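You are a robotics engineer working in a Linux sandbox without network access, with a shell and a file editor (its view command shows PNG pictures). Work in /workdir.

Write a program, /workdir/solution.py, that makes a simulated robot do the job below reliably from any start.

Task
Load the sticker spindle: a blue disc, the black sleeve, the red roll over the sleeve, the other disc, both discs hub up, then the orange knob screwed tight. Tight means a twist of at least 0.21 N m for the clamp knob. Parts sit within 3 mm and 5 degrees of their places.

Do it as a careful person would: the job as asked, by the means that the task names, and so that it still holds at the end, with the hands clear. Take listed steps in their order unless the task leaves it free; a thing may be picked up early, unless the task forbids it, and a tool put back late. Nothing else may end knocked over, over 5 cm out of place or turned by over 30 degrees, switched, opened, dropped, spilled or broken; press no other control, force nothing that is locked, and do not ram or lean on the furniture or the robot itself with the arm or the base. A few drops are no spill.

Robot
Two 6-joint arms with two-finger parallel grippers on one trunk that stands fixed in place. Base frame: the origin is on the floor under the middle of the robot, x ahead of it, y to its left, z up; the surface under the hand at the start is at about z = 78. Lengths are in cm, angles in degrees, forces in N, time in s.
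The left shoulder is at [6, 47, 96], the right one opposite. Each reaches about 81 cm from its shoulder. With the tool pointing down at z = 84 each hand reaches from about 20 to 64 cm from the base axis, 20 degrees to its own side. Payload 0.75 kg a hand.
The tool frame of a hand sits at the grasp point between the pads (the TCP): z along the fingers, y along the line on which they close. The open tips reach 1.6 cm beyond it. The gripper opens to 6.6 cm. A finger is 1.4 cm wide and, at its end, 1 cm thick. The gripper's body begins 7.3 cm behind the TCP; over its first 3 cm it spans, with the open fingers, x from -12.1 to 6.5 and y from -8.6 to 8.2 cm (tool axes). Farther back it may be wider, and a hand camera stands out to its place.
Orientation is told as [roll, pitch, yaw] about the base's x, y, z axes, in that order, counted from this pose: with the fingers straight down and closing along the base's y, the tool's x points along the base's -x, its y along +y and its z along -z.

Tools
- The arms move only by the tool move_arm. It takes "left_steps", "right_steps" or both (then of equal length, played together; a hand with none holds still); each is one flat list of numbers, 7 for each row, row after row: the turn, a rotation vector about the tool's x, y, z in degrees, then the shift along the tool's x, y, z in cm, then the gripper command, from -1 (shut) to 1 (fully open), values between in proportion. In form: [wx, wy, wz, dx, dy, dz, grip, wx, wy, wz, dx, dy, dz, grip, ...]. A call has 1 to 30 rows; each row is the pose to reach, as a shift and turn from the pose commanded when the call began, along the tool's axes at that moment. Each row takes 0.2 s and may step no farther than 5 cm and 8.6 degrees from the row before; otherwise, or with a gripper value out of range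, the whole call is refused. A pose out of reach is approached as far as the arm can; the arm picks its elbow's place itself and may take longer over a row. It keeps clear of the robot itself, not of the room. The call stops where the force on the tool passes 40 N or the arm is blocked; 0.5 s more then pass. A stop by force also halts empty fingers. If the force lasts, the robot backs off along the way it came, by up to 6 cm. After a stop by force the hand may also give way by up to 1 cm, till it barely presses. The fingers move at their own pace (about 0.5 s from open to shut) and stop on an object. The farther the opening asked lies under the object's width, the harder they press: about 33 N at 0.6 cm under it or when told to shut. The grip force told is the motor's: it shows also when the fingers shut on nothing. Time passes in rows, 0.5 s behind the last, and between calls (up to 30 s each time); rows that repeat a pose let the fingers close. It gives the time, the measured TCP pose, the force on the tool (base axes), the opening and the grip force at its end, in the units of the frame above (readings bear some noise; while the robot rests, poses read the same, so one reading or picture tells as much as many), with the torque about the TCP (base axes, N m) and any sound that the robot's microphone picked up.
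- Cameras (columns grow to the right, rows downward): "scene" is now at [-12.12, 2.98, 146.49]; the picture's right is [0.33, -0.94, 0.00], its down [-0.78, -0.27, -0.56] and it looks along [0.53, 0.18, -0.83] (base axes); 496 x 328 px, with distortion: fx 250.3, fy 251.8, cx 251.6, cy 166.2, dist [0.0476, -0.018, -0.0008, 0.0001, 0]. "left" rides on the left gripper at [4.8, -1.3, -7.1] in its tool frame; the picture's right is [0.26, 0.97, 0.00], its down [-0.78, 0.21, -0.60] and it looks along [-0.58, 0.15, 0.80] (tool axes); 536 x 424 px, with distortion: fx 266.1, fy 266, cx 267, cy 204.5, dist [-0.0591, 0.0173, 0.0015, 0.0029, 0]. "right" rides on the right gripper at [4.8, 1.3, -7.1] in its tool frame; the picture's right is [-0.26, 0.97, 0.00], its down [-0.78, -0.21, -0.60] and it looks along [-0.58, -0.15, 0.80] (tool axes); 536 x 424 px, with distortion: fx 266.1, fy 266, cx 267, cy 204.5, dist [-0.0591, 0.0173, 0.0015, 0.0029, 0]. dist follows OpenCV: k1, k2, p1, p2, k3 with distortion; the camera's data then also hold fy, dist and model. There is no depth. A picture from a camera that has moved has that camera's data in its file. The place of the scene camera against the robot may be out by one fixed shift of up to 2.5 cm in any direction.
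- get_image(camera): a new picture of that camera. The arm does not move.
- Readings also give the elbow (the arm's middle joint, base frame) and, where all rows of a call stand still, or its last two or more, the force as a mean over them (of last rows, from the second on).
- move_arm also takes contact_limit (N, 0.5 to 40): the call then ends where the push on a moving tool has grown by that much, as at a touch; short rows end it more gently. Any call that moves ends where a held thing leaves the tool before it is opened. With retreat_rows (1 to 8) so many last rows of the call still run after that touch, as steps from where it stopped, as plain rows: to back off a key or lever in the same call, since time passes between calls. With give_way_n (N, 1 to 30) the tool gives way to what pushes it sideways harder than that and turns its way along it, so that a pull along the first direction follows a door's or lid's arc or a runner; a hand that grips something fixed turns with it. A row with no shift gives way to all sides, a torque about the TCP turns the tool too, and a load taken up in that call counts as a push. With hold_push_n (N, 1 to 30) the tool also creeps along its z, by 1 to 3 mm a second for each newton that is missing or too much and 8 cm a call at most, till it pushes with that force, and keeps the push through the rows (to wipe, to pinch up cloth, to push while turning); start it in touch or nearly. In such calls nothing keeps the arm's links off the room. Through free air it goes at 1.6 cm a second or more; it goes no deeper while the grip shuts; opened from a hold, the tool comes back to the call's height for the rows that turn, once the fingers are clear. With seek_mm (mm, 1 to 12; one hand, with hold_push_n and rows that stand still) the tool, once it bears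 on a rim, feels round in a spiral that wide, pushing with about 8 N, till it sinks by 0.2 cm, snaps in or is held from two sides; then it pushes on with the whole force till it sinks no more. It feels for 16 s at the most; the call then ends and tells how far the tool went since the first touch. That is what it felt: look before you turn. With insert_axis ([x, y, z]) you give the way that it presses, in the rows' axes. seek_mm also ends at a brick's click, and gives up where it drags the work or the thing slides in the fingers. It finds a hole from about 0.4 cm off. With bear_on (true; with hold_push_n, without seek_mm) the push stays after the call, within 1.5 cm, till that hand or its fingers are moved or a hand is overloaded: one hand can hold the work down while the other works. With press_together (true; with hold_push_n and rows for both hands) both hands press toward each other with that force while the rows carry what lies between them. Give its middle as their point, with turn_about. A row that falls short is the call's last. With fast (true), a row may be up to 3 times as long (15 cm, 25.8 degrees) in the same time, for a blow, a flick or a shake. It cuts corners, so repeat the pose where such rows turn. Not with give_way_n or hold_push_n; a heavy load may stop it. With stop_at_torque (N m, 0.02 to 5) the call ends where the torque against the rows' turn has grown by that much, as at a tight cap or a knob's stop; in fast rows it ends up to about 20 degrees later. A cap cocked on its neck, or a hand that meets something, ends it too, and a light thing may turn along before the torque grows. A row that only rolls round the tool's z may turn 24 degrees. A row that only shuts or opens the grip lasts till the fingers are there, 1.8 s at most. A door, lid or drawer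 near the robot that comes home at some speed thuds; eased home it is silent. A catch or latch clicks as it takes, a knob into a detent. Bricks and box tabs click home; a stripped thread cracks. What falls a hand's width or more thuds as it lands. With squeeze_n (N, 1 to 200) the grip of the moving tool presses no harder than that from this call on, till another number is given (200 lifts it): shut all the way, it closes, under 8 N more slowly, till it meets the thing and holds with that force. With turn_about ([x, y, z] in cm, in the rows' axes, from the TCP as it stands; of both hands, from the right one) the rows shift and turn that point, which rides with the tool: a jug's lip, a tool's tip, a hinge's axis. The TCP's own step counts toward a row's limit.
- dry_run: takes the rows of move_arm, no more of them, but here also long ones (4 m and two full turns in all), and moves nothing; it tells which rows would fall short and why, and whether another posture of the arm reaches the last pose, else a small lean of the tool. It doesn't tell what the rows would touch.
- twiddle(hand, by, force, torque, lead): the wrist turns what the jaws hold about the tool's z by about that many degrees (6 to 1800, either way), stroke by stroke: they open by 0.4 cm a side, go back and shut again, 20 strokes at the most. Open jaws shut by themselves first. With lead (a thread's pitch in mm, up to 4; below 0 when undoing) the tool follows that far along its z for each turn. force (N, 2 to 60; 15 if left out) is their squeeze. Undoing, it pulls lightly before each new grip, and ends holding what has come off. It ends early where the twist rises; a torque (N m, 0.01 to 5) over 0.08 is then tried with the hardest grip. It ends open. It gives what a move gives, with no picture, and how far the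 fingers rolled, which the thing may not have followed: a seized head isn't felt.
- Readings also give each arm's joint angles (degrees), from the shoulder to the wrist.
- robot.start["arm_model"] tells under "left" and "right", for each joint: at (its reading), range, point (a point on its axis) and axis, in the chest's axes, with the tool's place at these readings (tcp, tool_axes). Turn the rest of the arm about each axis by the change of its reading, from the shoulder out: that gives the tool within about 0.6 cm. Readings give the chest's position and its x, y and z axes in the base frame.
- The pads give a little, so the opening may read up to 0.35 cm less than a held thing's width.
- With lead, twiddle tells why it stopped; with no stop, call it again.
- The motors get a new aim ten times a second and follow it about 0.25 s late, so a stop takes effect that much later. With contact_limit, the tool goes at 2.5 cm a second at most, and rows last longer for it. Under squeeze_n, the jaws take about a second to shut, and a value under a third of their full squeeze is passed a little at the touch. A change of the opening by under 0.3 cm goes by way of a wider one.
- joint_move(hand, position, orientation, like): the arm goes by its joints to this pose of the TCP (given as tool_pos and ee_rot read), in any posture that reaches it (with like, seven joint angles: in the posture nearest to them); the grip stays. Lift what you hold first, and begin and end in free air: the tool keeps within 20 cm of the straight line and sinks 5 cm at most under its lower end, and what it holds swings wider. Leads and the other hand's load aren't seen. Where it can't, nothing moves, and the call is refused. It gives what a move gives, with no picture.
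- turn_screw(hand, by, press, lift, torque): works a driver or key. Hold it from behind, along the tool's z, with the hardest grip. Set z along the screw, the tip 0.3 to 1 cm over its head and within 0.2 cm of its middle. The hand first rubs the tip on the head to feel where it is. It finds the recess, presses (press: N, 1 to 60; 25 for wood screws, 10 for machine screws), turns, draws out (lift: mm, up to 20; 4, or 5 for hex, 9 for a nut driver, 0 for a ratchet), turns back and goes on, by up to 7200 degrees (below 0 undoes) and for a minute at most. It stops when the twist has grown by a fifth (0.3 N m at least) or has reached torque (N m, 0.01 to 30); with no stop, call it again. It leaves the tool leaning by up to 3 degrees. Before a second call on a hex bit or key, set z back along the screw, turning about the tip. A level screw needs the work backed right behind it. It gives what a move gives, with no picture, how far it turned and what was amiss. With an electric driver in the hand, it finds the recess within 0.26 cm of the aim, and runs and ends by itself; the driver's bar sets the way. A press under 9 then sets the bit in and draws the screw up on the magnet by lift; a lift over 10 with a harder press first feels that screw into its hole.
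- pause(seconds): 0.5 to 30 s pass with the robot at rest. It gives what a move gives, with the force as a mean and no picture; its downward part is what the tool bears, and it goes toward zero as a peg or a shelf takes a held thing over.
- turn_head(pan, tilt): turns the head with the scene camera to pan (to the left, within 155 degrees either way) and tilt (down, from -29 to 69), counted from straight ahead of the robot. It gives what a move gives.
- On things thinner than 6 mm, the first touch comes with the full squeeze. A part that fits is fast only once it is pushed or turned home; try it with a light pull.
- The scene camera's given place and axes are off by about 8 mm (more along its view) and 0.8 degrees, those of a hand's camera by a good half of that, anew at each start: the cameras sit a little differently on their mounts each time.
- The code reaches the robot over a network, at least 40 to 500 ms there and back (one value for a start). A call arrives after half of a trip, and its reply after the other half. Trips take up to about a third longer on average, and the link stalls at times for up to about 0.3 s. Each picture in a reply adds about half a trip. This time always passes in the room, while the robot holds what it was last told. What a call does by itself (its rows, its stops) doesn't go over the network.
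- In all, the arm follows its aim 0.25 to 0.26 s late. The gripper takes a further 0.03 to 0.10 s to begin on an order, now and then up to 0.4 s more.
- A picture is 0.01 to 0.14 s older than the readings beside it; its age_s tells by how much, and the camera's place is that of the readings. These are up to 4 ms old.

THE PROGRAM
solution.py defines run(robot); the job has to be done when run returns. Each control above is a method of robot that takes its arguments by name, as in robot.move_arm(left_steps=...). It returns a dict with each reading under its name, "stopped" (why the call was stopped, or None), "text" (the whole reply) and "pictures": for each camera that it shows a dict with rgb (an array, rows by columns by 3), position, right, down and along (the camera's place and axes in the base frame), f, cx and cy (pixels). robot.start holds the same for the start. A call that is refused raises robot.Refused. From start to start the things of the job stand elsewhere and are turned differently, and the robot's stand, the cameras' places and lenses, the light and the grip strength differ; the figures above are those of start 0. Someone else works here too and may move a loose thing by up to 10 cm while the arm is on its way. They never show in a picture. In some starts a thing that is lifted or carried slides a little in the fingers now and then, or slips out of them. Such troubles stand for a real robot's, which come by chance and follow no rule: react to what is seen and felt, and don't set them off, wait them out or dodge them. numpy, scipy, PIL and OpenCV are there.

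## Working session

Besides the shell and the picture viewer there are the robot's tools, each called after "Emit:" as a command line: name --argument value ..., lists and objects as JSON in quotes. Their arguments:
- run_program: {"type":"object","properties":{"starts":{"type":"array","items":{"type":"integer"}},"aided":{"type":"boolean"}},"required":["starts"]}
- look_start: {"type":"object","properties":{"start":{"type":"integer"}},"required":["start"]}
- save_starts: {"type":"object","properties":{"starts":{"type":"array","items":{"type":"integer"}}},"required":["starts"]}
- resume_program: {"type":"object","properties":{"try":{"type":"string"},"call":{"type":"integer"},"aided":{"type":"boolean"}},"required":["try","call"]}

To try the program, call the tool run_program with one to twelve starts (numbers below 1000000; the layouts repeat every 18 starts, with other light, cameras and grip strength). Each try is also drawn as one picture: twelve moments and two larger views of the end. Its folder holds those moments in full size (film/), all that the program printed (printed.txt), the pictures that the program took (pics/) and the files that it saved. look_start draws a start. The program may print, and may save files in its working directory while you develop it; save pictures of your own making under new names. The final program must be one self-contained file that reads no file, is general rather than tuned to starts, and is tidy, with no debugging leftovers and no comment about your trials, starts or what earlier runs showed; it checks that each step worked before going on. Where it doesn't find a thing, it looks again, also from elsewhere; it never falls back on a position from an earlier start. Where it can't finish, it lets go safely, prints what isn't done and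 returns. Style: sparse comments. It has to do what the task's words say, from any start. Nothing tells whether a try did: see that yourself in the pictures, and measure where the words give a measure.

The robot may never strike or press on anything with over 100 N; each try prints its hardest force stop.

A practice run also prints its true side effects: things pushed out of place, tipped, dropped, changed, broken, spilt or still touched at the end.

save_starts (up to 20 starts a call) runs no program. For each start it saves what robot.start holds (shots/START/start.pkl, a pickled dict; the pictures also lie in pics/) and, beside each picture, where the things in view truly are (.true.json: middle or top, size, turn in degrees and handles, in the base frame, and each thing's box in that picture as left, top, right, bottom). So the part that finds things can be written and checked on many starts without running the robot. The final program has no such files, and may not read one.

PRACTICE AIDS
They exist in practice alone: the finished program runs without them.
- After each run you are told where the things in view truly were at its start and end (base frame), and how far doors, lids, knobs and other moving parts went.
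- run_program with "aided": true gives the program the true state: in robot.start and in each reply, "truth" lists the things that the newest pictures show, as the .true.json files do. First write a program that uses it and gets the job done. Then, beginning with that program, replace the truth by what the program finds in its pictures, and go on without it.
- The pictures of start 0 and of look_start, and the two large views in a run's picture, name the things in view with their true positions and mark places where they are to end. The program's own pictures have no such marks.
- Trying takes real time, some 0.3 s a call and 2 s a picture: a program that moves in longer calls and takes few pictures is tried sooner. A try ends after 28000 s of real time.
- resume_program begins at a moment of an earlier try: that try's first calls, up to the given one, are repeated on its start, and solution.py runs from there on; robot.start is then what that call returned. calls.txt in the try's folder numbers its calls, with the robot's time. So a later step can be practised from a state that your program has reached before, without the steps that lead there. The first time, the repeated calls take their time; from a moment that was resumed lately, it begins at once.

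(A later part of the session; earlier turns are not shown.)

```bash
cd /workdir && cat solution.py | sed -n 1,420p
```

```text
"""Loads the sticker spindle: disc, sleeve, roll, disc, knob.

The arms read their own pose only roughly, so every hand picture also refines a model of each
arm's joint offsets and camera mount. Lengths are in cm, angles in radians unless stated.
"""
from functools import partial

import cv2
import numpy as np
from scipy.ndimage import map_coordinates
from scipy.spatial.transform import Rotation

HANDS = ('left', 'right')
JOINTS = [0, 1, 3, 4, 5, 6]
UP = np.array([0., 0., 1.])
DOWNWARD = np.diag([-1., 1., -1.])
TABLE = 78.
DEG = np.pi / 180


class Trouble(Exception):
    """A step did not work, and may be tried again."""


class Missing(Exception):
    """A thing is nowhere to be found."""


def turn(vector):
    return cv2.Rodrigues(np.asarray(vector, float))[0]


def turn_vector(matrix):
    return Rotation.from_matrix(matrix).as_rotvec()


def skew(v):
    return np.array([[0, -v[2], v[1]], [v[2], 0, -v[0]], [-v[1], v[0], 0.]])


def unit(v):
    return v / np.linalg.norm(v, axis=-1, keepdims=True)


def norm(v):
    return float(np.linalg.norm(v))


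def ramp(x, zero, one):
    return np.clip((x - zero) / (one - zero), 0, 1)


def align(a, b):
    """The least turn that takes direction a to direction b."""
    axis = np.cross(a, b)
    if norm(axis) < 1e-9:
        return np.eye(3) if a @ b > 0 else np.diag([1., -1., -1.])
    return turn(unit(axis) * np.arctan2(norm(axis), a @ b))


def tool_axes(yaw, lean=0.):
    """Fingers down and closing level; a positive lean points them toward the yaw's heading."""
    return turn([0, 0, yaw]) @ turn([0, -lean, 0]) @ DOWNWARD


def tool_reading(reply, hand):
    axes = Rotation.from_euler('xyz', reply[hand + '_ee_rot'], degrees=True).as_matrix() @ DOWNWARD
    return np.array(reply[hand + '_tool_pos'], float), axes


class Chain:
    """Kinematics of one arm."""

    def __init__(self, start, hand):
        model = start['arm_model'][hand]
        origin, chest = np.array(start['chest position']), np.array(start['chest axes']).T
        self.zero = np.array(model['at'])[JOINTS] * DEG
        self.limits = np.array(model['range'])[JOINTS] * DEG
        self.points = np.array(model['point'])[JOINTS] @ chest.T + origin
        self.axes = unit(np.array(model['axis'])[JOINTS] @ chest.T)
        self.tcp = chest @ model['tcp'] + origin
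        self.tool = turn(turn_vector(chest @ np.array(model['tool_axes']).T))
        self.shoulder, self.roll_sign = self.points[1], np.sign(self.axes[5] @ self.tool[:, 2])
        self.hand_length = norm(self.points[4] - self.tcp)
        self.span = norm(self.points[2] - self.shoulder) + norm(self.points[4] - self.points[2])

    def forward(self, q):
        R, t, points, axes = np.eye(3), np.zeros(3), [], []
        for axis, point, angle in zip(self.axes, self.points, q - self.zero):
            points.append(R @ point + t)
            axes.append(R @ axis)
            step = turn(axis * angle)
            t, R = t + R @ (point - step @ point), R @ step
        p, axes = R @ self.tcp + t, np.array(axes)
        return p, R @ self.tool, np.vstack([np.cross(axes, p - np.array(points)).T, axes.T])

    def inverse(self, p, R, q):
        for _ in range(40):
            p_now, R_now, J = self.forward(q)
            error = np.r_[p - p_now, turn_vector(R @ R_now.T)]
            if np.abs(error).max() < 1e-5:
                break
            step = np.linalg.solve(J.T @ J + 1e-7 * np.eye(6), J.T @ error)
            q = q + step * min(1, .3 / np.abs(step).max())
        return q

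    def slack(self, p, R):
        """How much farther the wrist could get from the shoulder."""
        return self.span - 1.1 - norm(p - self.hand_length * R[:, 2] - self.shoulder)

    def within_reach(self, p, R):
        inward = unit((self.shoulder - p) * [1, 1, 0])
        for _ in range(200):
            if self.slack(p, R) >= 0:
                break
            p = p + .2 * inward
        return p

    def leaned(self, p, R):
        """The tool's axes, tipped just enough to bring the wrist within reach."""
        tip = turn(unit(np.cross(p - self.shoulder, UP)) * DEG)
        for _ in range(25):
            if self.slack(p, R) >= 0:
                break
            R = tip @ R
        return R

    def heading(self, p):
        return np.arctan2(p[1] - self.shoulder[1], p[0] - self.shoulder[0])


# ---------------------------------------------------------------- pictures

WOOD = np.array([130., 88., 20.])
BLUE, COOL, ORANGE, RED, LIGHT, DARK, CREAM, BRASS, DULL = range(9)
MIXES = np.float32([(-1, 0, 1), (-.15, 0, 1), (1, -1.4, 0), (.7, -1.1, 0), (.33, .34, .33), (-.5, -.4, -.1),
                    (0, .5, .5), (-.6, 1, 0)])
COLOURS = {'disc': 'blue', 'sleeve': 'black', 'roll': 'red or cream', 'knob': 'orange or brass'}

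# solid: cylinders as (radius, bottom, top)
# edges: (style, radius, height, 1 at an upper end or -1 at a lower, the contrast that drops across it)
SHAPES = {
    'disc': dict(solid=[(4., 0, .4), (1.2, 0, 1.8)],
                 edges=[('rim', 4.01, .4, 1, BLUE), ('rim', 4., .08, -1, BLUE), ('crease', 1.2, 1.82, 1, LIGHT),
                        ('hole', .545, 1.8, 1, DARK), ('hole', .545, 0, -1, DARK)]),
    'sleeve': dict(solid=[(1.2, 0, 4.4)],
                   edges=[('rim', 1.195, 4.4, 1, DULL), ('rim', 1.195, 0, -1, DULL), ('side', 1.19, (.2, 4.2), 0, DULL),
                          ('hole', .545, 4.4, 1, DARK), ('hole', .545, 0, -1, DARK)]),
    'roll': dict(solid=[(2.8, 0, 5.6)],
                 edges=[('face', 2.8, 5.6, 1, CREAM), ('face', 2.8, 0, -1, CREAM), ('wall', 2.8, (.6, 5.), 0, RED),
                        ('band', 2.8, 5.17, 1, RED), ('band', 2.8, .43, -1, RED),
                        ('mark', 1.46, 5.6, 1, DARK), ('mark', 1.46, 0, -1, DARK)]),
    'knob': dict(solid=[(1.32, .6, 1.8), (.78, 0, 1.8)], ribs=.05,
                 edges=[('rim', 1.3, 1.8, 1, ORANGE), ('rim', 1.33, .57, -1, ORANGE),
                        ('side', 1.36, (.8, 1.65), 0, ORANGE), ('mark', .457, 1.8, 1, BRASS),
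                        ('mark', .77, 0, -1, BRASS), ('brim', .77, 0, -1, COOL)]),
    'spindle': dict(solid=[(4.4, 0, .85), (.5, 0, 10.75)],
                    edges=[('rim', 4.4, .85, 1, COOL), ('rim', 4.4, 0, -1, COOL), ('crease', 1.79, 1.35, 1, LIGHT)]),
}


def radius(kind):
    return SHAPES[kind]['solid'][0][0]


def height(kind):
    return SHAPES[kind]['solid'][-1][2]


def lowest(kind, axis):
    """How far above its foot the lowest point of a thing lies when its axis points this way."""
    return min(z * axis[2] - r * norm(axis[:2]) for r, *ends in SHAPES[kind]['solid'] for z in ends)


def finger_corners(gap, side):
    corners = np.array([(1.05, -.06, 1.7), (-.15, -.06, 1.7), (1.05, .35, 1.7), (-.15, .35, 1.7),
                        (-2.5, .55, -5), (2.15, .55, -4), (2.25, 2.75, -4), (-2.5, 2.75, -5)])
    return (corners + [0, gap / 2, 0]) * [1, side, 1]


def block_corners(gap, side):
    return np.array([(x, side * (gap / 2 + y), z) for x in (-2.5, 2.4) for y in (-.1, 4.) for z in (-4.1, -6.)])


class View:
    """One picture, its colours scaled so that the table's wood always looks the same."""

    def __init__(self, picture):
        self.p = np.array(picture['position'], float)
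        self.R = turn(turn_vector(np.array([picture['right'], picture['down'], picture['along']], float).T))
        self.focal = np.array([picture['f'], picture.get('fy', picture['f'])])
        self.centre = np.array([picture['cx'], picture['cy']])
        self.dist = picture.get('dist', [0] * 5)
        self.raw = np.asarray(picture['rgb'], np.float32)[..., :3]
        self.size = np.array(self.raw.shape[1::-1])
        self.blind = np.zeros(self.raw.shape[:2], np.uint8)
        self.maps = {}
        r, g, b = self.raw[::3, ::3].reshape(-1, 3).T
        wood = (r > 1.15 * g) & (r < 2. * g) & (b < .5 * g) & (g > 18)
        gain = WOOD[:2] / [np.median(r[wood]), np.median(g[wood])] if wood.sum() > 300 else np.ones(2)
        self.rgb = self.raw * np.float32([gain[0], gain[1], gain[1]])
        vivid = np.ptp(self.rgb, axis=2) + .6 * np.maximum(self.rgb.min(2) - 55, 0)
        self.contrasts = np.dstack([self.rgb @ MIXES.T, -vivid])

    def pixels(self, X):
        """Pixels of points given in the camera's own axes."""
        z = np.maximum(X[..., 2], .05)
        x, y = np.clip(X[..., 0] / z, -2.5, 2.5), np.clip(X[..., 1] / z, -2.5, 2.5)
        k1, k2, p1, p2, k3 = self.dist
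        r2 = np.minimum(x * x + y * y, 2.2)
        scale = 1 + r2 * (k1 + r2 * (k2 + r2 * k3))
        return np.stack([x * scale + 2 * p1 * x * y + p2 * (r2 + 2 * x * x),
                         y * scale + 2 * p2 * x * y + p1 * (r2 + 2 * y * y)], -1) * self.focal + self.centre

    def project(self, X):
        return self.pixels((X - self.p) @ self.R)

    def cells(self, uv):
        ij = np.clip(np.rint(uv).astype(int), 0, self.size - 1)
        return ij[..., 1], ij[..., 0]

    def shows(self, uv):
        return ((uv > 3) & (uv < self.size - 4)).all(-1) & (self.blind[self.cells(uv)] == 0)

    def mask(self, points):
        hull = cv2.convexHull(np.rint(self.project(points)).astype(np.int32))
        cv2.fillConvexPoly(self.blind, hull, 1)

    def colour(self, name):
        """How much each pixel looks like the named colour, from 0 to 1."""
        if not self.maps:
            r, g, b = cv2.GaussianBlur(self.rgb, (0, 0), .7).transpose(2, 0, 1) + 6
            warm, cool, hue = r / g, b / g, (g - b) / np.maximum(r - b, 1)
            neutral = ramp(cool, .5, .75) * ramp(b / r, 1.65, 1.35) * ramp(warm, 1.45, 1.25)
            self.maps = dict(
                wood=ramp(r - b, 28, 45) * ramp(b / r, .78, .68) * ramp(hue, .36, .46) * ramp(hue, .88, .78),
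                plain=ramp(np.abs(r - b) / g, .35, .2) * ramp(g, 55, 65),
                blue=ramp(b / r, 1.35, 1.8) * ramp(b, 45, 80),
                orange=ramp(warm + .9 * np.clip(cool - .4, 0, .35), 1.58, 1.85) * ramp(r, 110, 165) * ramp(g, 50, 75),
                brass=ramp(warm, 1.32, 1.2) * ramp(cool, .36, .46) * ramp(cool, .85, .75) * ramp(g, 50, 70),
                red=ramp(warm, 1.7, 2.3) * ramp(cool, .55, .8),
                cream=ramp(g, 115, 150) * ramp(cool, .5, .65) * ramp(cool, 1.15, 1.) * ramp(warm, 1.4, 1.25),
                grey=neutral * ramp(g, 135, 105) * ramp(g, 22, 38),
                black=ramp(g, 125, 95) * ramp(cool, .45, .72) * ramp(warm, 1.55, 1.3) * ramp(b / r, 1.7, 1.4))
        return np.maximum.reduce([self.maps[part] for part in name.split(' or ')])

    def share(self, colour, points):
        """The share of a colour among the points that show, and the share of the points that show."""
        uv = self.project(points)
        shown = self.shows(uv)
        return (self.colour(colour)[self.cells(uv)] * shown).sum(-1) / np.maximum(shown.sum(-1), 1), shown.mean(-1)


def ring(r, z, count):
    a = np.arange(count) * 2 * np.pi / count
    return np.c_[r * np.cos(a), r * np.sin(a), np.full(count, z)]


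def surface(kind):
    return np.vstack([ring(r, z, int(8 + 7 * r))
                      for r, _, top in SHAPES[kind]['solid'] for z in np.arange(top, 0, -1.)])


def patches(kind, toward, fallen):
    """Where a thing has which colour, and where that colour has to end.

    toward: the level direction to the camera for each candidate place."""
    across = np.cross(UP, toward)

    def wall(r, angles, heights):
        return np.stack([r * np.cos(a) * toward + r * np.sin(a) * across + z * UP
                         for a in angles for z in heights], 1)

    if fallen:
        r, middle = radius(kind), min(radius(kind), height(kind))
        return ([(COLOURS[kind], ring(.65 * r, middle, 12))],
                [(COLOURS[kind], ring(np.hypot(r, height(kind) / 2) + .9, middle, 16))])
    if kind == 'disc':
        return [('blue', np.vstack([ring(2.4, .4, 8), ring(3.4, .4, 16)]))], [('blue', ring(4.7, .2, 16))]
    if kind == 'spindle':
        return ([('grey', np.vstack([ring(2.4, .8, 8), ring(3.7, .8, 16)]))],
                [('grey', ring(5.3, .4, 18)), ('black', ring(5.3, .4, 18))])
    if kind == 'knob':
        return [('orange', ring(.85, 1.7, 10))], [('orange', ring(2.2, 1.2, 12)), ('red', ring(2.2, 1.2, 12))]
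    if kind == 'roll':
        return [('cream', ring(2.1, 5.6, 14))], [('cream', ring(3.6, 5.6, 14)), ('cream', ring(.6, 5.6, 4))]
    body = np.concatenate([wall(.8, (-1.2, 0, 1.2), (.3, 1.6, 3., 4.4)), wall(.7, (2.4, 3.9), (4.4,))], 1)
    around = [wall(1.9, (a,), (.5, 2.2, 4.)) for a in (-1.57, 1.57)]
    around += [wall(2., (-.6, 0, .6), (0,)), wall(2., (2.5, 3.14, 3.8), (4.4,))]
    return [('black', body)], [('black', points) for points in around]


def likeness(view, kind, places, fallen):
    """For each place, how well the picture fits a thing of that kind there."""
    inner, outer = patches(kind, unit((view.p - places) * [1, 1, 0] + 1e-6), fallen)
    score, lenience = np.ones(len(places)), .4 if len(outer) > 2 else 0
    for groups, wanted in ((inner, True), (outer, False)):
        for colour, offsets in groups:
            share, shown = view.share(colour, places[:, None] + offsets)
            fitting = (share if wanted else 1 - share) * ramp(shown, .2, .6)
            score *= fitting if wanted else lenience + (1 - lenience) * fitting
    if kind in ('sleeve', 'spindle'):
        score *= ramp(view.share('wood', places[:, None] + ring(radius(kind) + 1.6 + fallen, 0, 20))[0], .1, .5)
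    return score


def on_table(view, spot):
    """Whether the head camera sees the table's wood round a spot, short of the equipment at the back."""
    return spot[0] < 66 and view.share('wood', spot + ring(7, 0, 24))[0] > .3


def candidates(view, kind, middle, reach, least=.3, fallen=False):
    """The best places for a thing within reach of a point, as (score, place), best first."""
    pitch = .25 if radius(kind) < 2 else .4
    line = np.arange(-reach, reach + pitch, pitch)
    places = middle + np.stack(np.broadcast_arrays(line[:, None], line, 0.), -1).reshape(-1, 3)
    colour, offsets = patches(kind, np.array([[1., 0, 0]]), fallen)[0][0]
    probe = offsets.reshape(-1, 3)[::4] * ([0, 0, 1] if kind == 'sleeve' else 1)
    places = places[view.colour(colour)[view.cells(view.project(places[:, None] + probe))].mean(1) > .2]
    places = places[np.linalg.norm(places - middle, axis=1) <= reach]
    if not len(places):
        return []
    score, found = likeness(view, kind, places, fallen), []
    while len(found) < 8 and score.max() > least:
        best = score.argmax()
        apart = np.linalg.norm(places - places[best], axis=1)
        top = (apart < 1.) & (score > .93 * score[best])
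        found.append((score[best], places[top].mean(0)))
        score[apart < 1.7 * radius(kind)] = 0
    return found


# ---------------------------------------------------------------- fitting outlines

PIVOT = {'disc': .6, 'sleeve': 2.8, 'roll': 5.6, 'knob': 1.6, 'spindle': .8}


def hidden(points, eye, foot, axes, kind):
    """Which points a thing hides from the eye."""
    start, ray = (points - foot) @ axes, (eye - points) @ axes
    rise = np.where(np.abs(ray[:, 2]) < 1e-6, 1e-6, ray[:, 2])
    out = np.zeros(len(points), bool)
    for r, bottom, top in SHAPES[kind]['solid']:
        t0, t1 = np.sort(np.clip((np.array([[bottom + .02], [top - .02]]) - start[:, 2]) / rise, 0, 1), 0)
        t = np.clip(-(start[:, :2] * ray[:, :2]).sum(1) / ((ray[:, :2] ** 2).sum(1) + 1e-9), t0, t1)
        out |= (t1 > t0) & (np.linalg.norm(start[:, :2] + t[:, None] * ray[:, :2], axis=1) < r - .03)
    return out


def round_outline(kind, eye, threaded):
    """A thing's visible edges in its own axes: rows of point, outward, stride, contrast, roughness and inner."""
    facing, distance, rows = np.arctan2(eye[1], eye[0]), np.hypot(eye[0], eye[1]), []
    for style, r, z, end, contrast in SHAPES[kind]['edges']:
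        half = np.arccos(min(r / max(distance, 1e-6), 1))
        if style in ('side', 'wall'):
            z, stride = np.linspace(*z, int(4 + 2 * (z[1] - z[0])), retstep=True)
            past_face = (np.clip(eye[2], 0, height(kind)) - z) * distance / norm(eye - height(kind) / 2 * UP)
            z = z[(half > .3) & ((style == 'side') | (past_face ** 2 > .02 * r * norm(eye)))]
            a, z = np.repeat([-half, half], len(z)), np.tile(z, 2)
        else:
            a, stride = np.linspace(-np.pi, np.pi, 60 if r > 2 else 41 if r > 1 else 24, endpoint=False, retstep=True)
            front, back = (np.abs(a) < .9 * half) & (half > .2), np.abs(a) > half
            slope = np.full(len(a), np.arctan2((eye[2] - z) * end, distance))
            a = a[{'rim': np.where(slope > 0, back, front), 'face': back & (slope > 0), 'crease': front & (slope > 0),
                   'band': front, 'brim': (np.abs(a) < .6 * half) & (np.abs(slope) < .46),
                   'mark': slope > .46, 'hole': (slope > .46) & (not threaded)}[style]]
        radial = np.c_[np.cos(a + facing), np.sin(a + facing), 0 * a]
        out = radial * (style not in ('band', 'brim')) + end * UP * (style in ('rim', 'band', 'brim'))
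        along = stride * (r * np.cross(UP, radial) if end else UP + 0 * radial)
        traits = contrast, SHAPES[kind].get('ribs', 0) * (r > 1), r < 1 and style != 'brim'
        rows.append(np.c_[r * radial + np.outer(z + 0 * a, UP), out, along, np.tile(traits, (len(a), 1))])
    rows = np.vstack(rows)
    return rows[~hidden(rows[:, :3], eye, np.zeros(3), np.eye(3), kind)]


def finger_outline(gap):
    rows = []
    for side in (-1, 1):
        for a, b, out, s in (((.94, -.01, 1.6), (-.04, -.01, 1.6), (0, -1, .3), np.linspace(.2, .8, 6)),
                             ((-.04, -.01, 1.6), (-2.41, .65, -5), (-1, -1, 0), np.linspace(.04, .97, 24)),
                             ((.94, .185, 1.6), (2.07, 2.61, -4), (.5, 1, 1), np.linspace(.04, .75, 24))):
            a, b = np.array(a), np.array(b)
            for f in s:
                row = np.array([a + f * (b - a) + [0, gap / 2, 0], unit(np.array(out)), unit(b - a)])
                rows.append(np.r_[(row * [1, side, 1]).ravel(), DARK, 0, 0])
    return np.array(rows)


def placed(rows, origin, axes):
    """The points, outward directions and strides of an outline at a pose."""
    return origin + rows[:, :3] @ axes.T, rows[:, 3:6] @ axes.T, rows[:, 6:9] @ axes.T


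def edge_frames(view, points, out, along):
    """Pixels, tangents and normals of edge points, and their worth, which is less where they crowd."""
    uv = view.project(points)
    stride = (view.project(points + .01 * along) - uv) * 100 + 1e-12
    normal = unit(stride)[:, ::-1] * [1, -1]
    outward = ((view.project(points + .01 * out) - uv) * normal).sum(1)
    worth = np.minimum(np.linalg.norm(stride, axis=1) / 3, 1)
    return uv, unit(stride), normal * np.where(outward < 0, -1, 1)[:, None], worth


def sample(view, uv, contrast):
    return map_coordinates(view.contrasts, [uv[..., 1], uv[..., 0], contrast + 0 * uv[..., 0]], order=1, mode='nearest')


def edge_search(view, uv, tangent, normal, contrast, span):
    """Where the contrast drops most along each normal, and whether it drops at all."""
    s = np.arange(-span - 1, span + 1.01, .25)
    spots = uv + s[:, None, None] * normal + np.array([-1., 0, 1])[:, None, None, None] * tangent
    profile = sample(view, spots, contrast).mean(0).T
    drop, s = profile[:, :-8] - profile[:, 8:], s[4:-4]
    best = np.argmax(drop * np.exp(-.5 * (s / span) ** 2), 1)
    peak = drop[np.arange(len(uv)), best]
    weight = np.maximum(drop - .5 * peak[:, None], 0) * (np.abs(s - s[best][:, None]) < 2.6)
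    offset = (weight * s).sum(1) / (weight.sum(1) + 1e-9)
    return offset, (peak > 4) & (best > 0) & (best < len(s) - 1)
```

```bash
cd /workdir && cat solution.py | sed -n 420,850p
```

```text
class Fit:
    """A rigid outline laid on the edges of one picture; small motions are taken about its pivot."""

    def __init__(self, view, outline, origin, axes, pivot, spread, spans, screens=(), masked=True):
        self.eye, self.eye_axes = view.p.copy(), view.R.copy()
        centre, self.axes = origin + pivot * axes[:, 2], axes
        prior, moved = np.diag(np.array(spread, float) ** -2), np.zeros(6)
        for span in spans:
            rows = outline((view.p - centre) @ self.axes + pivot * UP)
            local = rows[:, :3] - pivot * UP
            points, out, along = placed(rows, centre - pivot * self.axes[:, 2], self.axes)
            uv, tangent, normal, worth = edge_frames(view, points, out, along)
            shown = view.shows(uv) if masked else ((uv > 3) & (uv < view.size - 4)).all(1)
            for screen in screens:
                shown &= ~hidden(points, view.p, *screen)
            offset, clear = edge_search(view, uv, tangent, normal, rows[:, 9], span)
            target, used = uv + offset[:, None] * normal, shown & clear
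            rough = rows[:, 10] * view.focal[0] / norm(centre - view.p)
            for _ in range(3):
                arms = local @ self.axes.T
                uv = view.project(centre + arms)
                slope = np.stack([((view.project(centre + arms + 1e-3 * e) - uv) * normal).sum(1) * 1e3
                                  for e in np.eye(3)], 1)
                J = np.hstack([slope, np.cross(arms, slope)])
                miss = ((uv - target) * normal).sum(1)
                weight = used * worth / (1 + rough ** 2) / (1 + (miss / (span / 4 + 2 * rough)) ** 2)
                self.information, pull = J.T @ (J * weight[:, None]), J.T @ (miss * weight)
                trust = prior * (span / 2) ** 2
                step = -np.linalg.solve(self.information + trust, pull + trust @ moved)
                moved, centre, self.axes = moved + step, centre + step[:3], turn(step[3:]) @ self.axes
        self.pull = pull + self.information @ step
        self.centre, self.origin, self.axis = centre, centre - pivot * self.axes[:, 2], self.axes[:, 2]
        hits, inner = worth * used * (np.abs(miss) < 1.1 + rough), rows[:, 11]
        self.matched, self.cover = hits.sum(), worth @ shown / worth.sum()
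        self.quality = self.matched / max(worth @ shown, 12)
        self.inner_quality = (hits @ inner + 2) / (worth * shown @ inner + 2)

    def shifted(self, rise):
        """The origin after a shift along the line of sight that changes its height by so much."""
        ray = self.centre - self.eye
        return self.origin + ray * rise / ray[2]

    def as_measurement(self, depth_share, tilt):
        """The correction that the edges alone ask for, and a matrix that whitens errors."""
        covariance = np.linalg.inv(self.information + np.diag([1e-2] * 3 + [1.] * 3))
        shift = -covariance @ self.pull
        ray = self.centre - self.eye
        covariance[:3, :3] += np.eye(3) * (.012 + .001 * norm(ray)) ** 2 + np.outer(ray, ray) * depth_share ** 2
        covariance[3:, 3:] += np.eye(3) * tilt ** 2
        return shift, np.linalg.cholesky(np.linalg.inv(covariance)).T


def fit_thing(view, kind, foot, axes, spread, spans=(8, 5, 3, 3), screens=(), threaded=False):
    return Fit(view, lambda eye: round_outline(kind, eye, threaded), foot, axes, PIVOT[kind], spread, spans, screens)


def box(*sides):
    """A grid of points, each side given as (half length, step)."""
    lines = [np.arange(-half, half + 1e-6, step) for half, step in sides]
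    return np.stack(np.meshgrid(*lines), -1).reshape(-1, 3)


def best_shift(view, rows, origin, axes, shifts, masked=True):
    """Where an outline lies best on the picture's edges, as (score, origin, axes)."""
    points, out, along = placed(rows, origin, axes)
    _, _, normal, worth = edge_frames(view, points, out, along)
    uv = view.project(points + shifts[:, None])
    drop = sample(view, uv - 3 * normal, rows[:, 9]) - sample(view, uv + 3 * normal, rows[:, 9])
    score = (np.clip(drop, -10, 25) * (view.shows(uv) if masked else 1)) @ worth / worth.sum()
    return score.max(), origin + shifts[score.argmax()], axes


def search(view, kind, poses, shifts, spread, screens, threaded=False):
    """The best of the fits from the most promising poses and shifts."""
    ranked = sorted((best_shift(view, round_outline(kind, (view.p - foot) @ axes, threaded), foot, axes, shifts)
                     for foot, axes in poses), key=lambda start: -start[0])
    fits = [fit_thing(view, kind, *start[1:], spread, (7, 5, 4, 3, 3), screens, threaded) for start in ranked[:4]]
    return max(fits, key=lambda fit: fit.quality * fit.matched)


def colour_share(view, kind, fit, screens):
    """How much of a fitted outline's inside has the colour of that kind of part."""
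    middle = height(kind) / 2 * UP
    points = fit.origin + (middle + .8 * (surface(kind) - middle)) @ fit.axes.T
    for screen in screens:
        points = points[~hidden(points, view.p, *screen)]
    return view.share(COLOURS[kind], points)[0] if len(points) else 0.


def resting_poses(kind, spot):
    """The ways in which a fallen part may rest with its middle over a point."""
    ways = [(0, 0), (np.pi, 0)][:2 if kind in ('disc', 'knob') else 1]
    if kind == 'disc':
        ways += [(tilt * DEG, yaw * DEG) for tilt in (15, 35, 165, 145) for yaw in range(0, 360, 45)]
    else:
        tilts, yaws = ((46, 90), range(0, 360, 15)) if kind == 'knob' else ((90,), range(0, 180, 15))
        ways += [(tilt * DEG, yaw * DEG) for tilt in tilts for yaw in yaws]
    frames = [turn([0, 0, yaw]) @ turn([0, tilt, 0]) for tilt, yaw in ways]
    return [(spot - A[:, 2] * [1, 1, 0] * height(kind) / 2 - lowest(kind, A[:, 2]) * UP, A) for A in frames]


def fit_fingers(view, p, R, gap):
    """The open fingers in a hand picture, whose camera may sit some millimetres off its given place."""
    rows = finger_outline(gap)
    _, origin, _ = best_shift(view, rows, p, R, box((.9, .06), (.9, .06), (.5, .5)) @ view.R.T, masked=False)
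    return Fit(view, lambda eye: rows, origin, R, 0., [.3] * 3 + [.6 * DEG] * 3, (8, 5, 3, 3), masked=False)


# ---------------------------------------------------------------- calibration

ARM_SPREAD = np.r_[[2.5 * DEG] * 6, [.6 * DEG] * 3, [.4] * 3, [.5 * DEG] * 3]
SAGGING = [1, 2, 4]


class Survey:
    """Least squares over all sightings: joint offsets, sag, camera mounts, places and heights."""

    def __init__(self):
        self.x, self.prior, self.spread = np.zeros(0), np.zeros(0), np.zeros(0)
        self.sightings = []

    def add(self, values, spread):
        first = len(self.x)
        self.x, self.prior = np.r_[self.x, values], np.r_[self.prior, values]
        self.spread = np.r_[self.spread, spread + np.zeros(len(values))]
        return np.arange(first, len(self.x))

    def errors(self, sighting, cameras):
        arm, q, fit, place, shift, whiten = sighting
        if id(q) not in cameras:
            cameras[id(q)] = arm.camera(q)
        p, R, twist, tool_p, tool_R = cameras[id(q)]
        frame, J = fit.eye_axes @ R.T, np.zeros((6, len(self.x)))
        if place is None:
            centre, axes, twist = tool_p, tool_R, twist * (np.arange(15) >= 9)
            lean = turn_vector(frame @ axes @ fit.axes.T)
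        else:
            index, pivot = place
            centre, lean = self.x[index] + pivot * UP, np.cross(fit.axis, frame @ UP)
            J[:3, index] = frame
        J[:3, arm.index] = frame @ (skew(centre - p) @ twist[3:] - twist[:3])
        J[3:, arm.index] = -frame @ twist[3:]
        error = np.r_[fit.eye + frame @ (centre - p) - fit.centre, lean] - shift
        return whiten @ error, whiten @ J

    def solve(self):
        for scale in (30., 10., 4., 3., 3.):
            H, cameras = np.diag(self.spread ** -2), {}
            pull = (self.x - self.prior) / self.spread ** 2
            for sighting in self.sightings:
                error, J = self.errors(sighting, cameras)
                weight = 1 / (1 + error @ error / scale ** 2)
                H, pull = H + weight * J.T @ J, pull + weight * J.T @ error
            self.x = self.x - np.linalg.solve(H, pull)
        self.covariance = np.linalg.inv(H)

    def surprise(self, sighting):
        """How many standard deviations a new sighting lies from what is known so far."""
        error, J = self.errors(sighting, {})
        covariance = np.diag(self.spread ** 2)
        known = len(self.covariance)
        covariance[:known, :known] = self.covariance
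        return float(np.sqrt(error @ np.linalg.solve(np.eye(6) + J @ covariance @ J.T, error)))


# ---------------------------------------------------------------- arms

FRICTION = np.array([.15, 1.05, .45, .2, .25, .2]) * DEG
OPEN = 6.6
MOST_ROWS = 26


class Arm:
    """One arm, commanded in calibrated coordinates. q always holds joint angles as they are read."""

    def __init__(self, robot, hand, survey):
        self.robot, self.hand, self.survey = robot, hand, survey
        self.chain = Chain(robot.start, hand)
        self.index = survey.add(np.zeros(15), ARM_SPREAD)
        self.read(robot.start)
        p, R = tool_reading(robot.start, hand)
        view = View(robot.start['pictures'][hand])
        self.mount = (view.p - p) @ R, R.T @ view.R
        self.aim, self.lead, self.opening = self.q.copy(), np.zeros(6), OPEN
        self.finger_fits = self.looks = 0

    def read(self, reply):
        guess = np.array(reply[self.hand + '_joint angles'])[JOINTS] * DEG
        self.q = self.chain.inverse(*tool_reading(reply, self.hand), guess)
        self.gap, self.reply = reply[self.hand + '_finger_gap'], reply
        return reply

    def offsets(self, q):
        """True minus read joint angles, and their derivative by this arm's nine joint unknowns."""
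        slope = np.hstack([np.eye(6), np.zeros((6, 3))])
        slope[SAGGING, [6, 7, 8]] = self.chain.forward(q)[2][2, SAGGING] / 50
        return slope @ self.survey.x[self.index[:9]], slope

    def pose(self, q=None):
        q = self.q if q is None else q
        return self.chain.forward(q + self.offsets(q)[0])[:2]

    def camera(self, q):
        offsets, slope = self.offsets(q)
        p, R, J = self.chain.forward(q + offsets)
        x = self.survey.x[self.index]
        lever, twist = R @ (self.mount[0] + x[9:12]), np.zeros((6, 15))
        twist[:, :9] = np.vstack([J[:3] - skew(lever) @ J[3:], J[3:]]) @ slope
        twist[:3, 9:12] = twist[3:, 12:] = R
        return p + lever, R @ turn(x[12:]) @ self.mount[1], twist, p, R

    def picture(self):
        view = View(self.robot.get_image(camera=self.hand)['pictures'][self.hand])
        R = view.R @ self.mount[1].T
        view.q = self.chain.inverse(view.p - R @ self.mount[0], R, self.q)
        self.place(view)
        return view

    def place(self, view):
        """Puts a picture's camera where the calibration has it, and masks the fingers."""
        view.p, view.R, _, p, R = self.camera(view.q)
        view.blind[:] = 0
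        for side in (-1, 1):
            for corners in (finger_corners, block_corners):
                view.mask(p + corners(self.gap, side) @ R.T)

    def joints(self, p, R, near=None):
        """The readings at which the tool truly has this pose."""
        near = self.q if near is None else near
        q = self.chain.inverse(p, R, near + self.offsets(near)[0])
        return q - self.offsets(q - self.offsets(q)[0])[0]

    def posture(self, p, R):
        """As joints, in the elbow-up posture with the wrist unwound."""
        heading, sign = self.chain.heading(p), np.sign(self.chain.axes[0, 2])
        waist = self.chain.zero[0] + sign * (heading - self.chain.heading(self.chain.points[4]))
        return self.joints(p, R, np.array([waist, -30 * DEG, 95 * DEG, 0, 70 * DEG, 0]))

    def margin(self, p, R):
        """How far the joints stay from their stops and from a straight wrist, which is singular."""
        q, (low, high) = self.posture(p, R), self.chain.limits.T
        return min(*(q - low), *(high - q), q[4] - 8 * DEG) if norm(self.pose(q)[0] - p) < .1 else 0.

    @property
    def loaded(self):
        return self.opening == 0 and self.gap > 1

    def send(self, rows, aim, **options):
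        grip = np.clip(self.opening / OPEN * 2 - 1, -1, 1)
        steps = [float(value) for row in rows for value in (*row, grip)]
        reply = self.read(self.robot.move_arm(**{self.hand + '_steps': steps}, **options))
        self.aim = aim
        if reply['stopped'] or 'seek_mm' in options:
            self.aim, self.lead = self.q.copy(), np.zeros(6)
        return reply['stopped']

    def aim_at(self, aims, **options):
        """Sends a row for each aim, and more between those that lie too far apart."""
        p0, R0, _ = self.chain.forward(self.aim)
        rows = [np.zeros(6)]
        for p, R, _ in map(self.chain.forward, aims):
            row = np.r_[turn_vector(R0.T @ R) / DEG, (p - p0) @ R0]
            step = row - rows[-1]
            rows.extend(np.linspace(rows[-1], row, 2 + int(max(norm(step[:3]) / 8.4, norm(step[3:]) / 4.9)))[1:])
        return self.send(rows[1:], aims[-1], **options)

    def follow(self, path, **options):
        """Plays a joint path. The aim leads each joint by its friction, in the way it is to move."""
        if np.abs(self.aim - self.q).max() > 6 * DEG:
            self.aim_at([self.q + np.clip(self.aim - self.q, -3 * DEG, 3 * DEG)])
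        q, aims, lead = self.q, [self.aim], self.lead
        for target in path:
            step = np.where(np.abs(target - q) > 2e-4, target - q, 0)
            new_lead = np.where(step != 0, np.sign(step) * FRICTION, lead)
            aims.append(aims[-1] + step + new_lead - lead)
            q, lead = q + step, new_lead
        stopped = self.aim_at(aims[1:], **options)
        if not stopped:
            short = q - self.q
            self.lead = np.clip(lead + np.where(short * lead < 0, .4, 1) * short, -FRICTION, FRICTION)
        return stopped

    def line(self, p, R, pace=1.5, **options):
        p0, R0 = self.pose()
        swing = turn_vector(R @ R0.T)
        count = int(np.clip(np.ceil(max(norm(p - p0) / pace, norm(swing) / (4 * DEG))), 1, MOST_ROWS))
        path = [self.q]
        for f in np.arange(1, count + 1) / count:
            path.append(self.joints(p0 + f * (p - p0), turn(f * swing) @ R0, path[-1]))
        return self.follow(path[1:] + path[-1:], **options)

    def ease(self, p, R):
        """A guarded line; False if it is blocked. The joints' friction alone can trip a low guard."""
        for limit in (15, 21, 28):
            if not self.line(p, R, .5, contact_limit=limit):
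                return norm(self.pose()[0] - p) < 1.2
            if norm(self.pose()[0] - p) < .3:
                return True
        return False

    def swing(self, p, R):
        """Goes through free air by the joints; the shoulder lifts the hand where its way would sag."""
        goal = self.posture(p, R)
        floor = min(self.chain.forward(q)[0][2] for q in (self.q, goal)) - .5

        def between(f):
            q = self.q + f * (goal - self.q)
            p_now, _, J = self.chain.forward(q)
            q[1] += max(floor - p_now[2], 0) * J[2, 1] / max(J[2, 1] ** 2, 400)
            return q

        for _ in range(4):
            poses = [self.chain.forward(between(f)) for f in np.linspace(0, 1, 9)]
            length = max(max(norm(a[0] - b[0]) / 2.8, norm(turn_vector(a[1].T @ b[1])) / (5.5 * DEG))
                         for a, b in zip(poses, poses[1:]))
            count = max(int(np.ceil(8 * length)), 1)
            path = [between(f) for f in np.arange(1, count + 1) / count][:MOST_ROWS]
            if self.follow(path + path[-1:]):
                raise Trouble(f'the {self.hand} arm was stopped on its way')
            if count <= MOST_ROWS:
                break

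    def settle(self, p, R, point=np.zeros(3), within=.08, tries=5):
        """Trims the pose till a point that rides with the tool is where it should be."""
        for _ in range(tries):
            p_now, R_now = self.pose()
            error = p_now + R_now @ point - p - R @ point
            if norm(error * [1, 1, .4]) < within and norm(turn_vector(R_now.T @ R)) < .7 * DEG:
                break
            self.line(p, R)

    def rest(self, **options):
        self.send(np.zeros((2, 6)), self.aim, **options)

    def relax(self):
        """Drops the lead over the joints' friction, which makes the hand creep while the wrist turns."""
        self.aim_at([self.aim - self.lead])
        self.lead = np.zeros(6)

    def grip(self, opening, **options):
        self.opening = opening
        self.rest(**options)

    def roll(self, angle, pace, **options):
        """Turns the wrist alone, clockwise seen from above."""
        count = max(int(np.ceil(abs(angle) / pace)), 1)
        rows = [(0, 0, angle / DEG * (i + 1) / count, 0, 0, 0) for i in range(count)]
        return self.send(rows, self.aim + np.eye(6)[5] * angle * self.chain.roll_sign, **options)

    def room_to_roll(self, direction):
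        return (direction * self.chain.roll_sign * (self.chain.limits[5] - self.q[5])).max() - 15 * DEG

    def twist(self):
        """The torque against a clockwise turn of the wrist."""
        return -float(self.reply[self.hand + '_ft_torque'] @ tool_reading(self.reply, self.hand)[1][:, 2])

    def feel_down(self):
        """Feels round on a rim till the held part sinks."""
        down = self.pose()[1].T @ -UP
        self.send(np.zeros((3, 6)), self.aim, hold_push_n=7, seek_mm=4, insert_axis=down.tolist())


# ---------------------------------------------------------------- the table and the things on it

# heights above a part's foot: where the fingers pinch it, and how low their tips may go
GRIP_HEIGHTS = {'disc': (1.1, .55), 'sleeve': (2.4, 1.6), 'roll': (3.4, 2.6), 'knob': (1.05, .3)}
GRIP_WIDTH = {'disc': 2.4, 'sleeve': 2.4, 'roll': 5.6, 'knob': 2.75}
LEAN_RANGE = -33 * DEG, 47 * DEG
TIP = height('spindle')
TRAVEL = 15.
YAWS = np.arange(-180, 180, 15) * DEG
SCOOP_OPENING = 3.4


def approach_opening(kind):
    return min(GRIP_WIDTH[kind] + 2., OPEN)


def gripper_boxes(opening):
    """Boxes round the hand, as (low corner, high corner) in tool axes; the finger tips come last."""
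    boxes = [((-2, -8.6, -14), (2, 8.6, -7.3)), ((3.5, -2.7, -14), (6.6, 2.7, -6.6)),
             ((-12.1, -3, -15), (-2, 3, -9.8)), ((-4, -4, -28), (4, 4, -14))]
    for x0, x1, thick, z0, z1 in ((-2.5, 2.4, 4., -7.3, -4.2), (-2.5, 2.4, 2.7, -4.2, -2), (-1.4, 1.7, 1.8, -2, 0),
                                  (-.7, 1.3, 1., 0, 1.6)):
        boxes += [((x0, opening / 2, z0), (x1, opening / 2 + thick, z1)),
                  ((x0, -opening / 2 - thick, z0), (x1, -opening / 2, z1))]
    return np.array(boxes)


def clearance(p, R, opening, cloud, table):
    """The room round the hand; negative where it would touch a thing or the table."""
    boxes, tips = gripper_boxes(opening), np.vstack([finger_corners(opening, side) for side in (-1, 1)])
    if p[2] + min((boxes[:-2] * R[2]).min(1).sum(1).min() - .1, (tips @ R[2]).min() + .05) < table:
        return -1.
    near = (cloud[np.linalg.norm(cloud - p + 8 * R[:, 2], axis=1) < 17] - p) @ R
    outside = np.maximum(boxes[:, 0] - near[:, None], near[:, None] - boxes[:, 1])
    return float((np.linalg.norm(np.maximum(outside, 0), axis=2) + np.minimum(outside.max(2), 0)).min(initial=9.))


def planned_hold(kind, lean):
    """A part's foot and axes in the tool's axes when the fingers lean so much against its axis."""
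    pinch, low = GRIP_HEIGHTS[kind]
    beyond = np.clip((pinch - low - .6 * abs(np.sin(lean))) / abs(np.cos(lean)), .2, .8)
    axes = tool_axes(0, lean).T
    return np.array([.25, 0, 1.6 - beyond]) - pinch * axes[:, 2], axes


def grip_depth(kind, hold):
    """How far down a held part the finger tips reach."""
    return height(kind) - (np.array([.45, 0, 1.6]) - hold[0]) @ hold[1][:, 2]


def set_down_tilt(kind, lean):
    """The tilt at which a part held with this lean is put down: standing if the table leaves the hand room."""
    ends = (0, np.pi, -np.pi) if kind in ('sleeve', 'roll') else (0,)
    for rest in ends + (np.copysign(np.pi / 2, lean),):
        tilt = lean - np.clip(lean - rest, *LEAN_RANGE)
        if abs(tilt - rest) < 18 * DEG:
            break
    return tilt


def gripping(kind, foot, axes, lean, yaw):
    """The tool pose that takes a part."""
    R = axes @ tool_axes(yaw, lean)
    return foot - R @ planned_hold(kind, lean)[0], R


def placing(kind, hold, point, yaw):
    """The tool pose that rests a held part on a point."""
```

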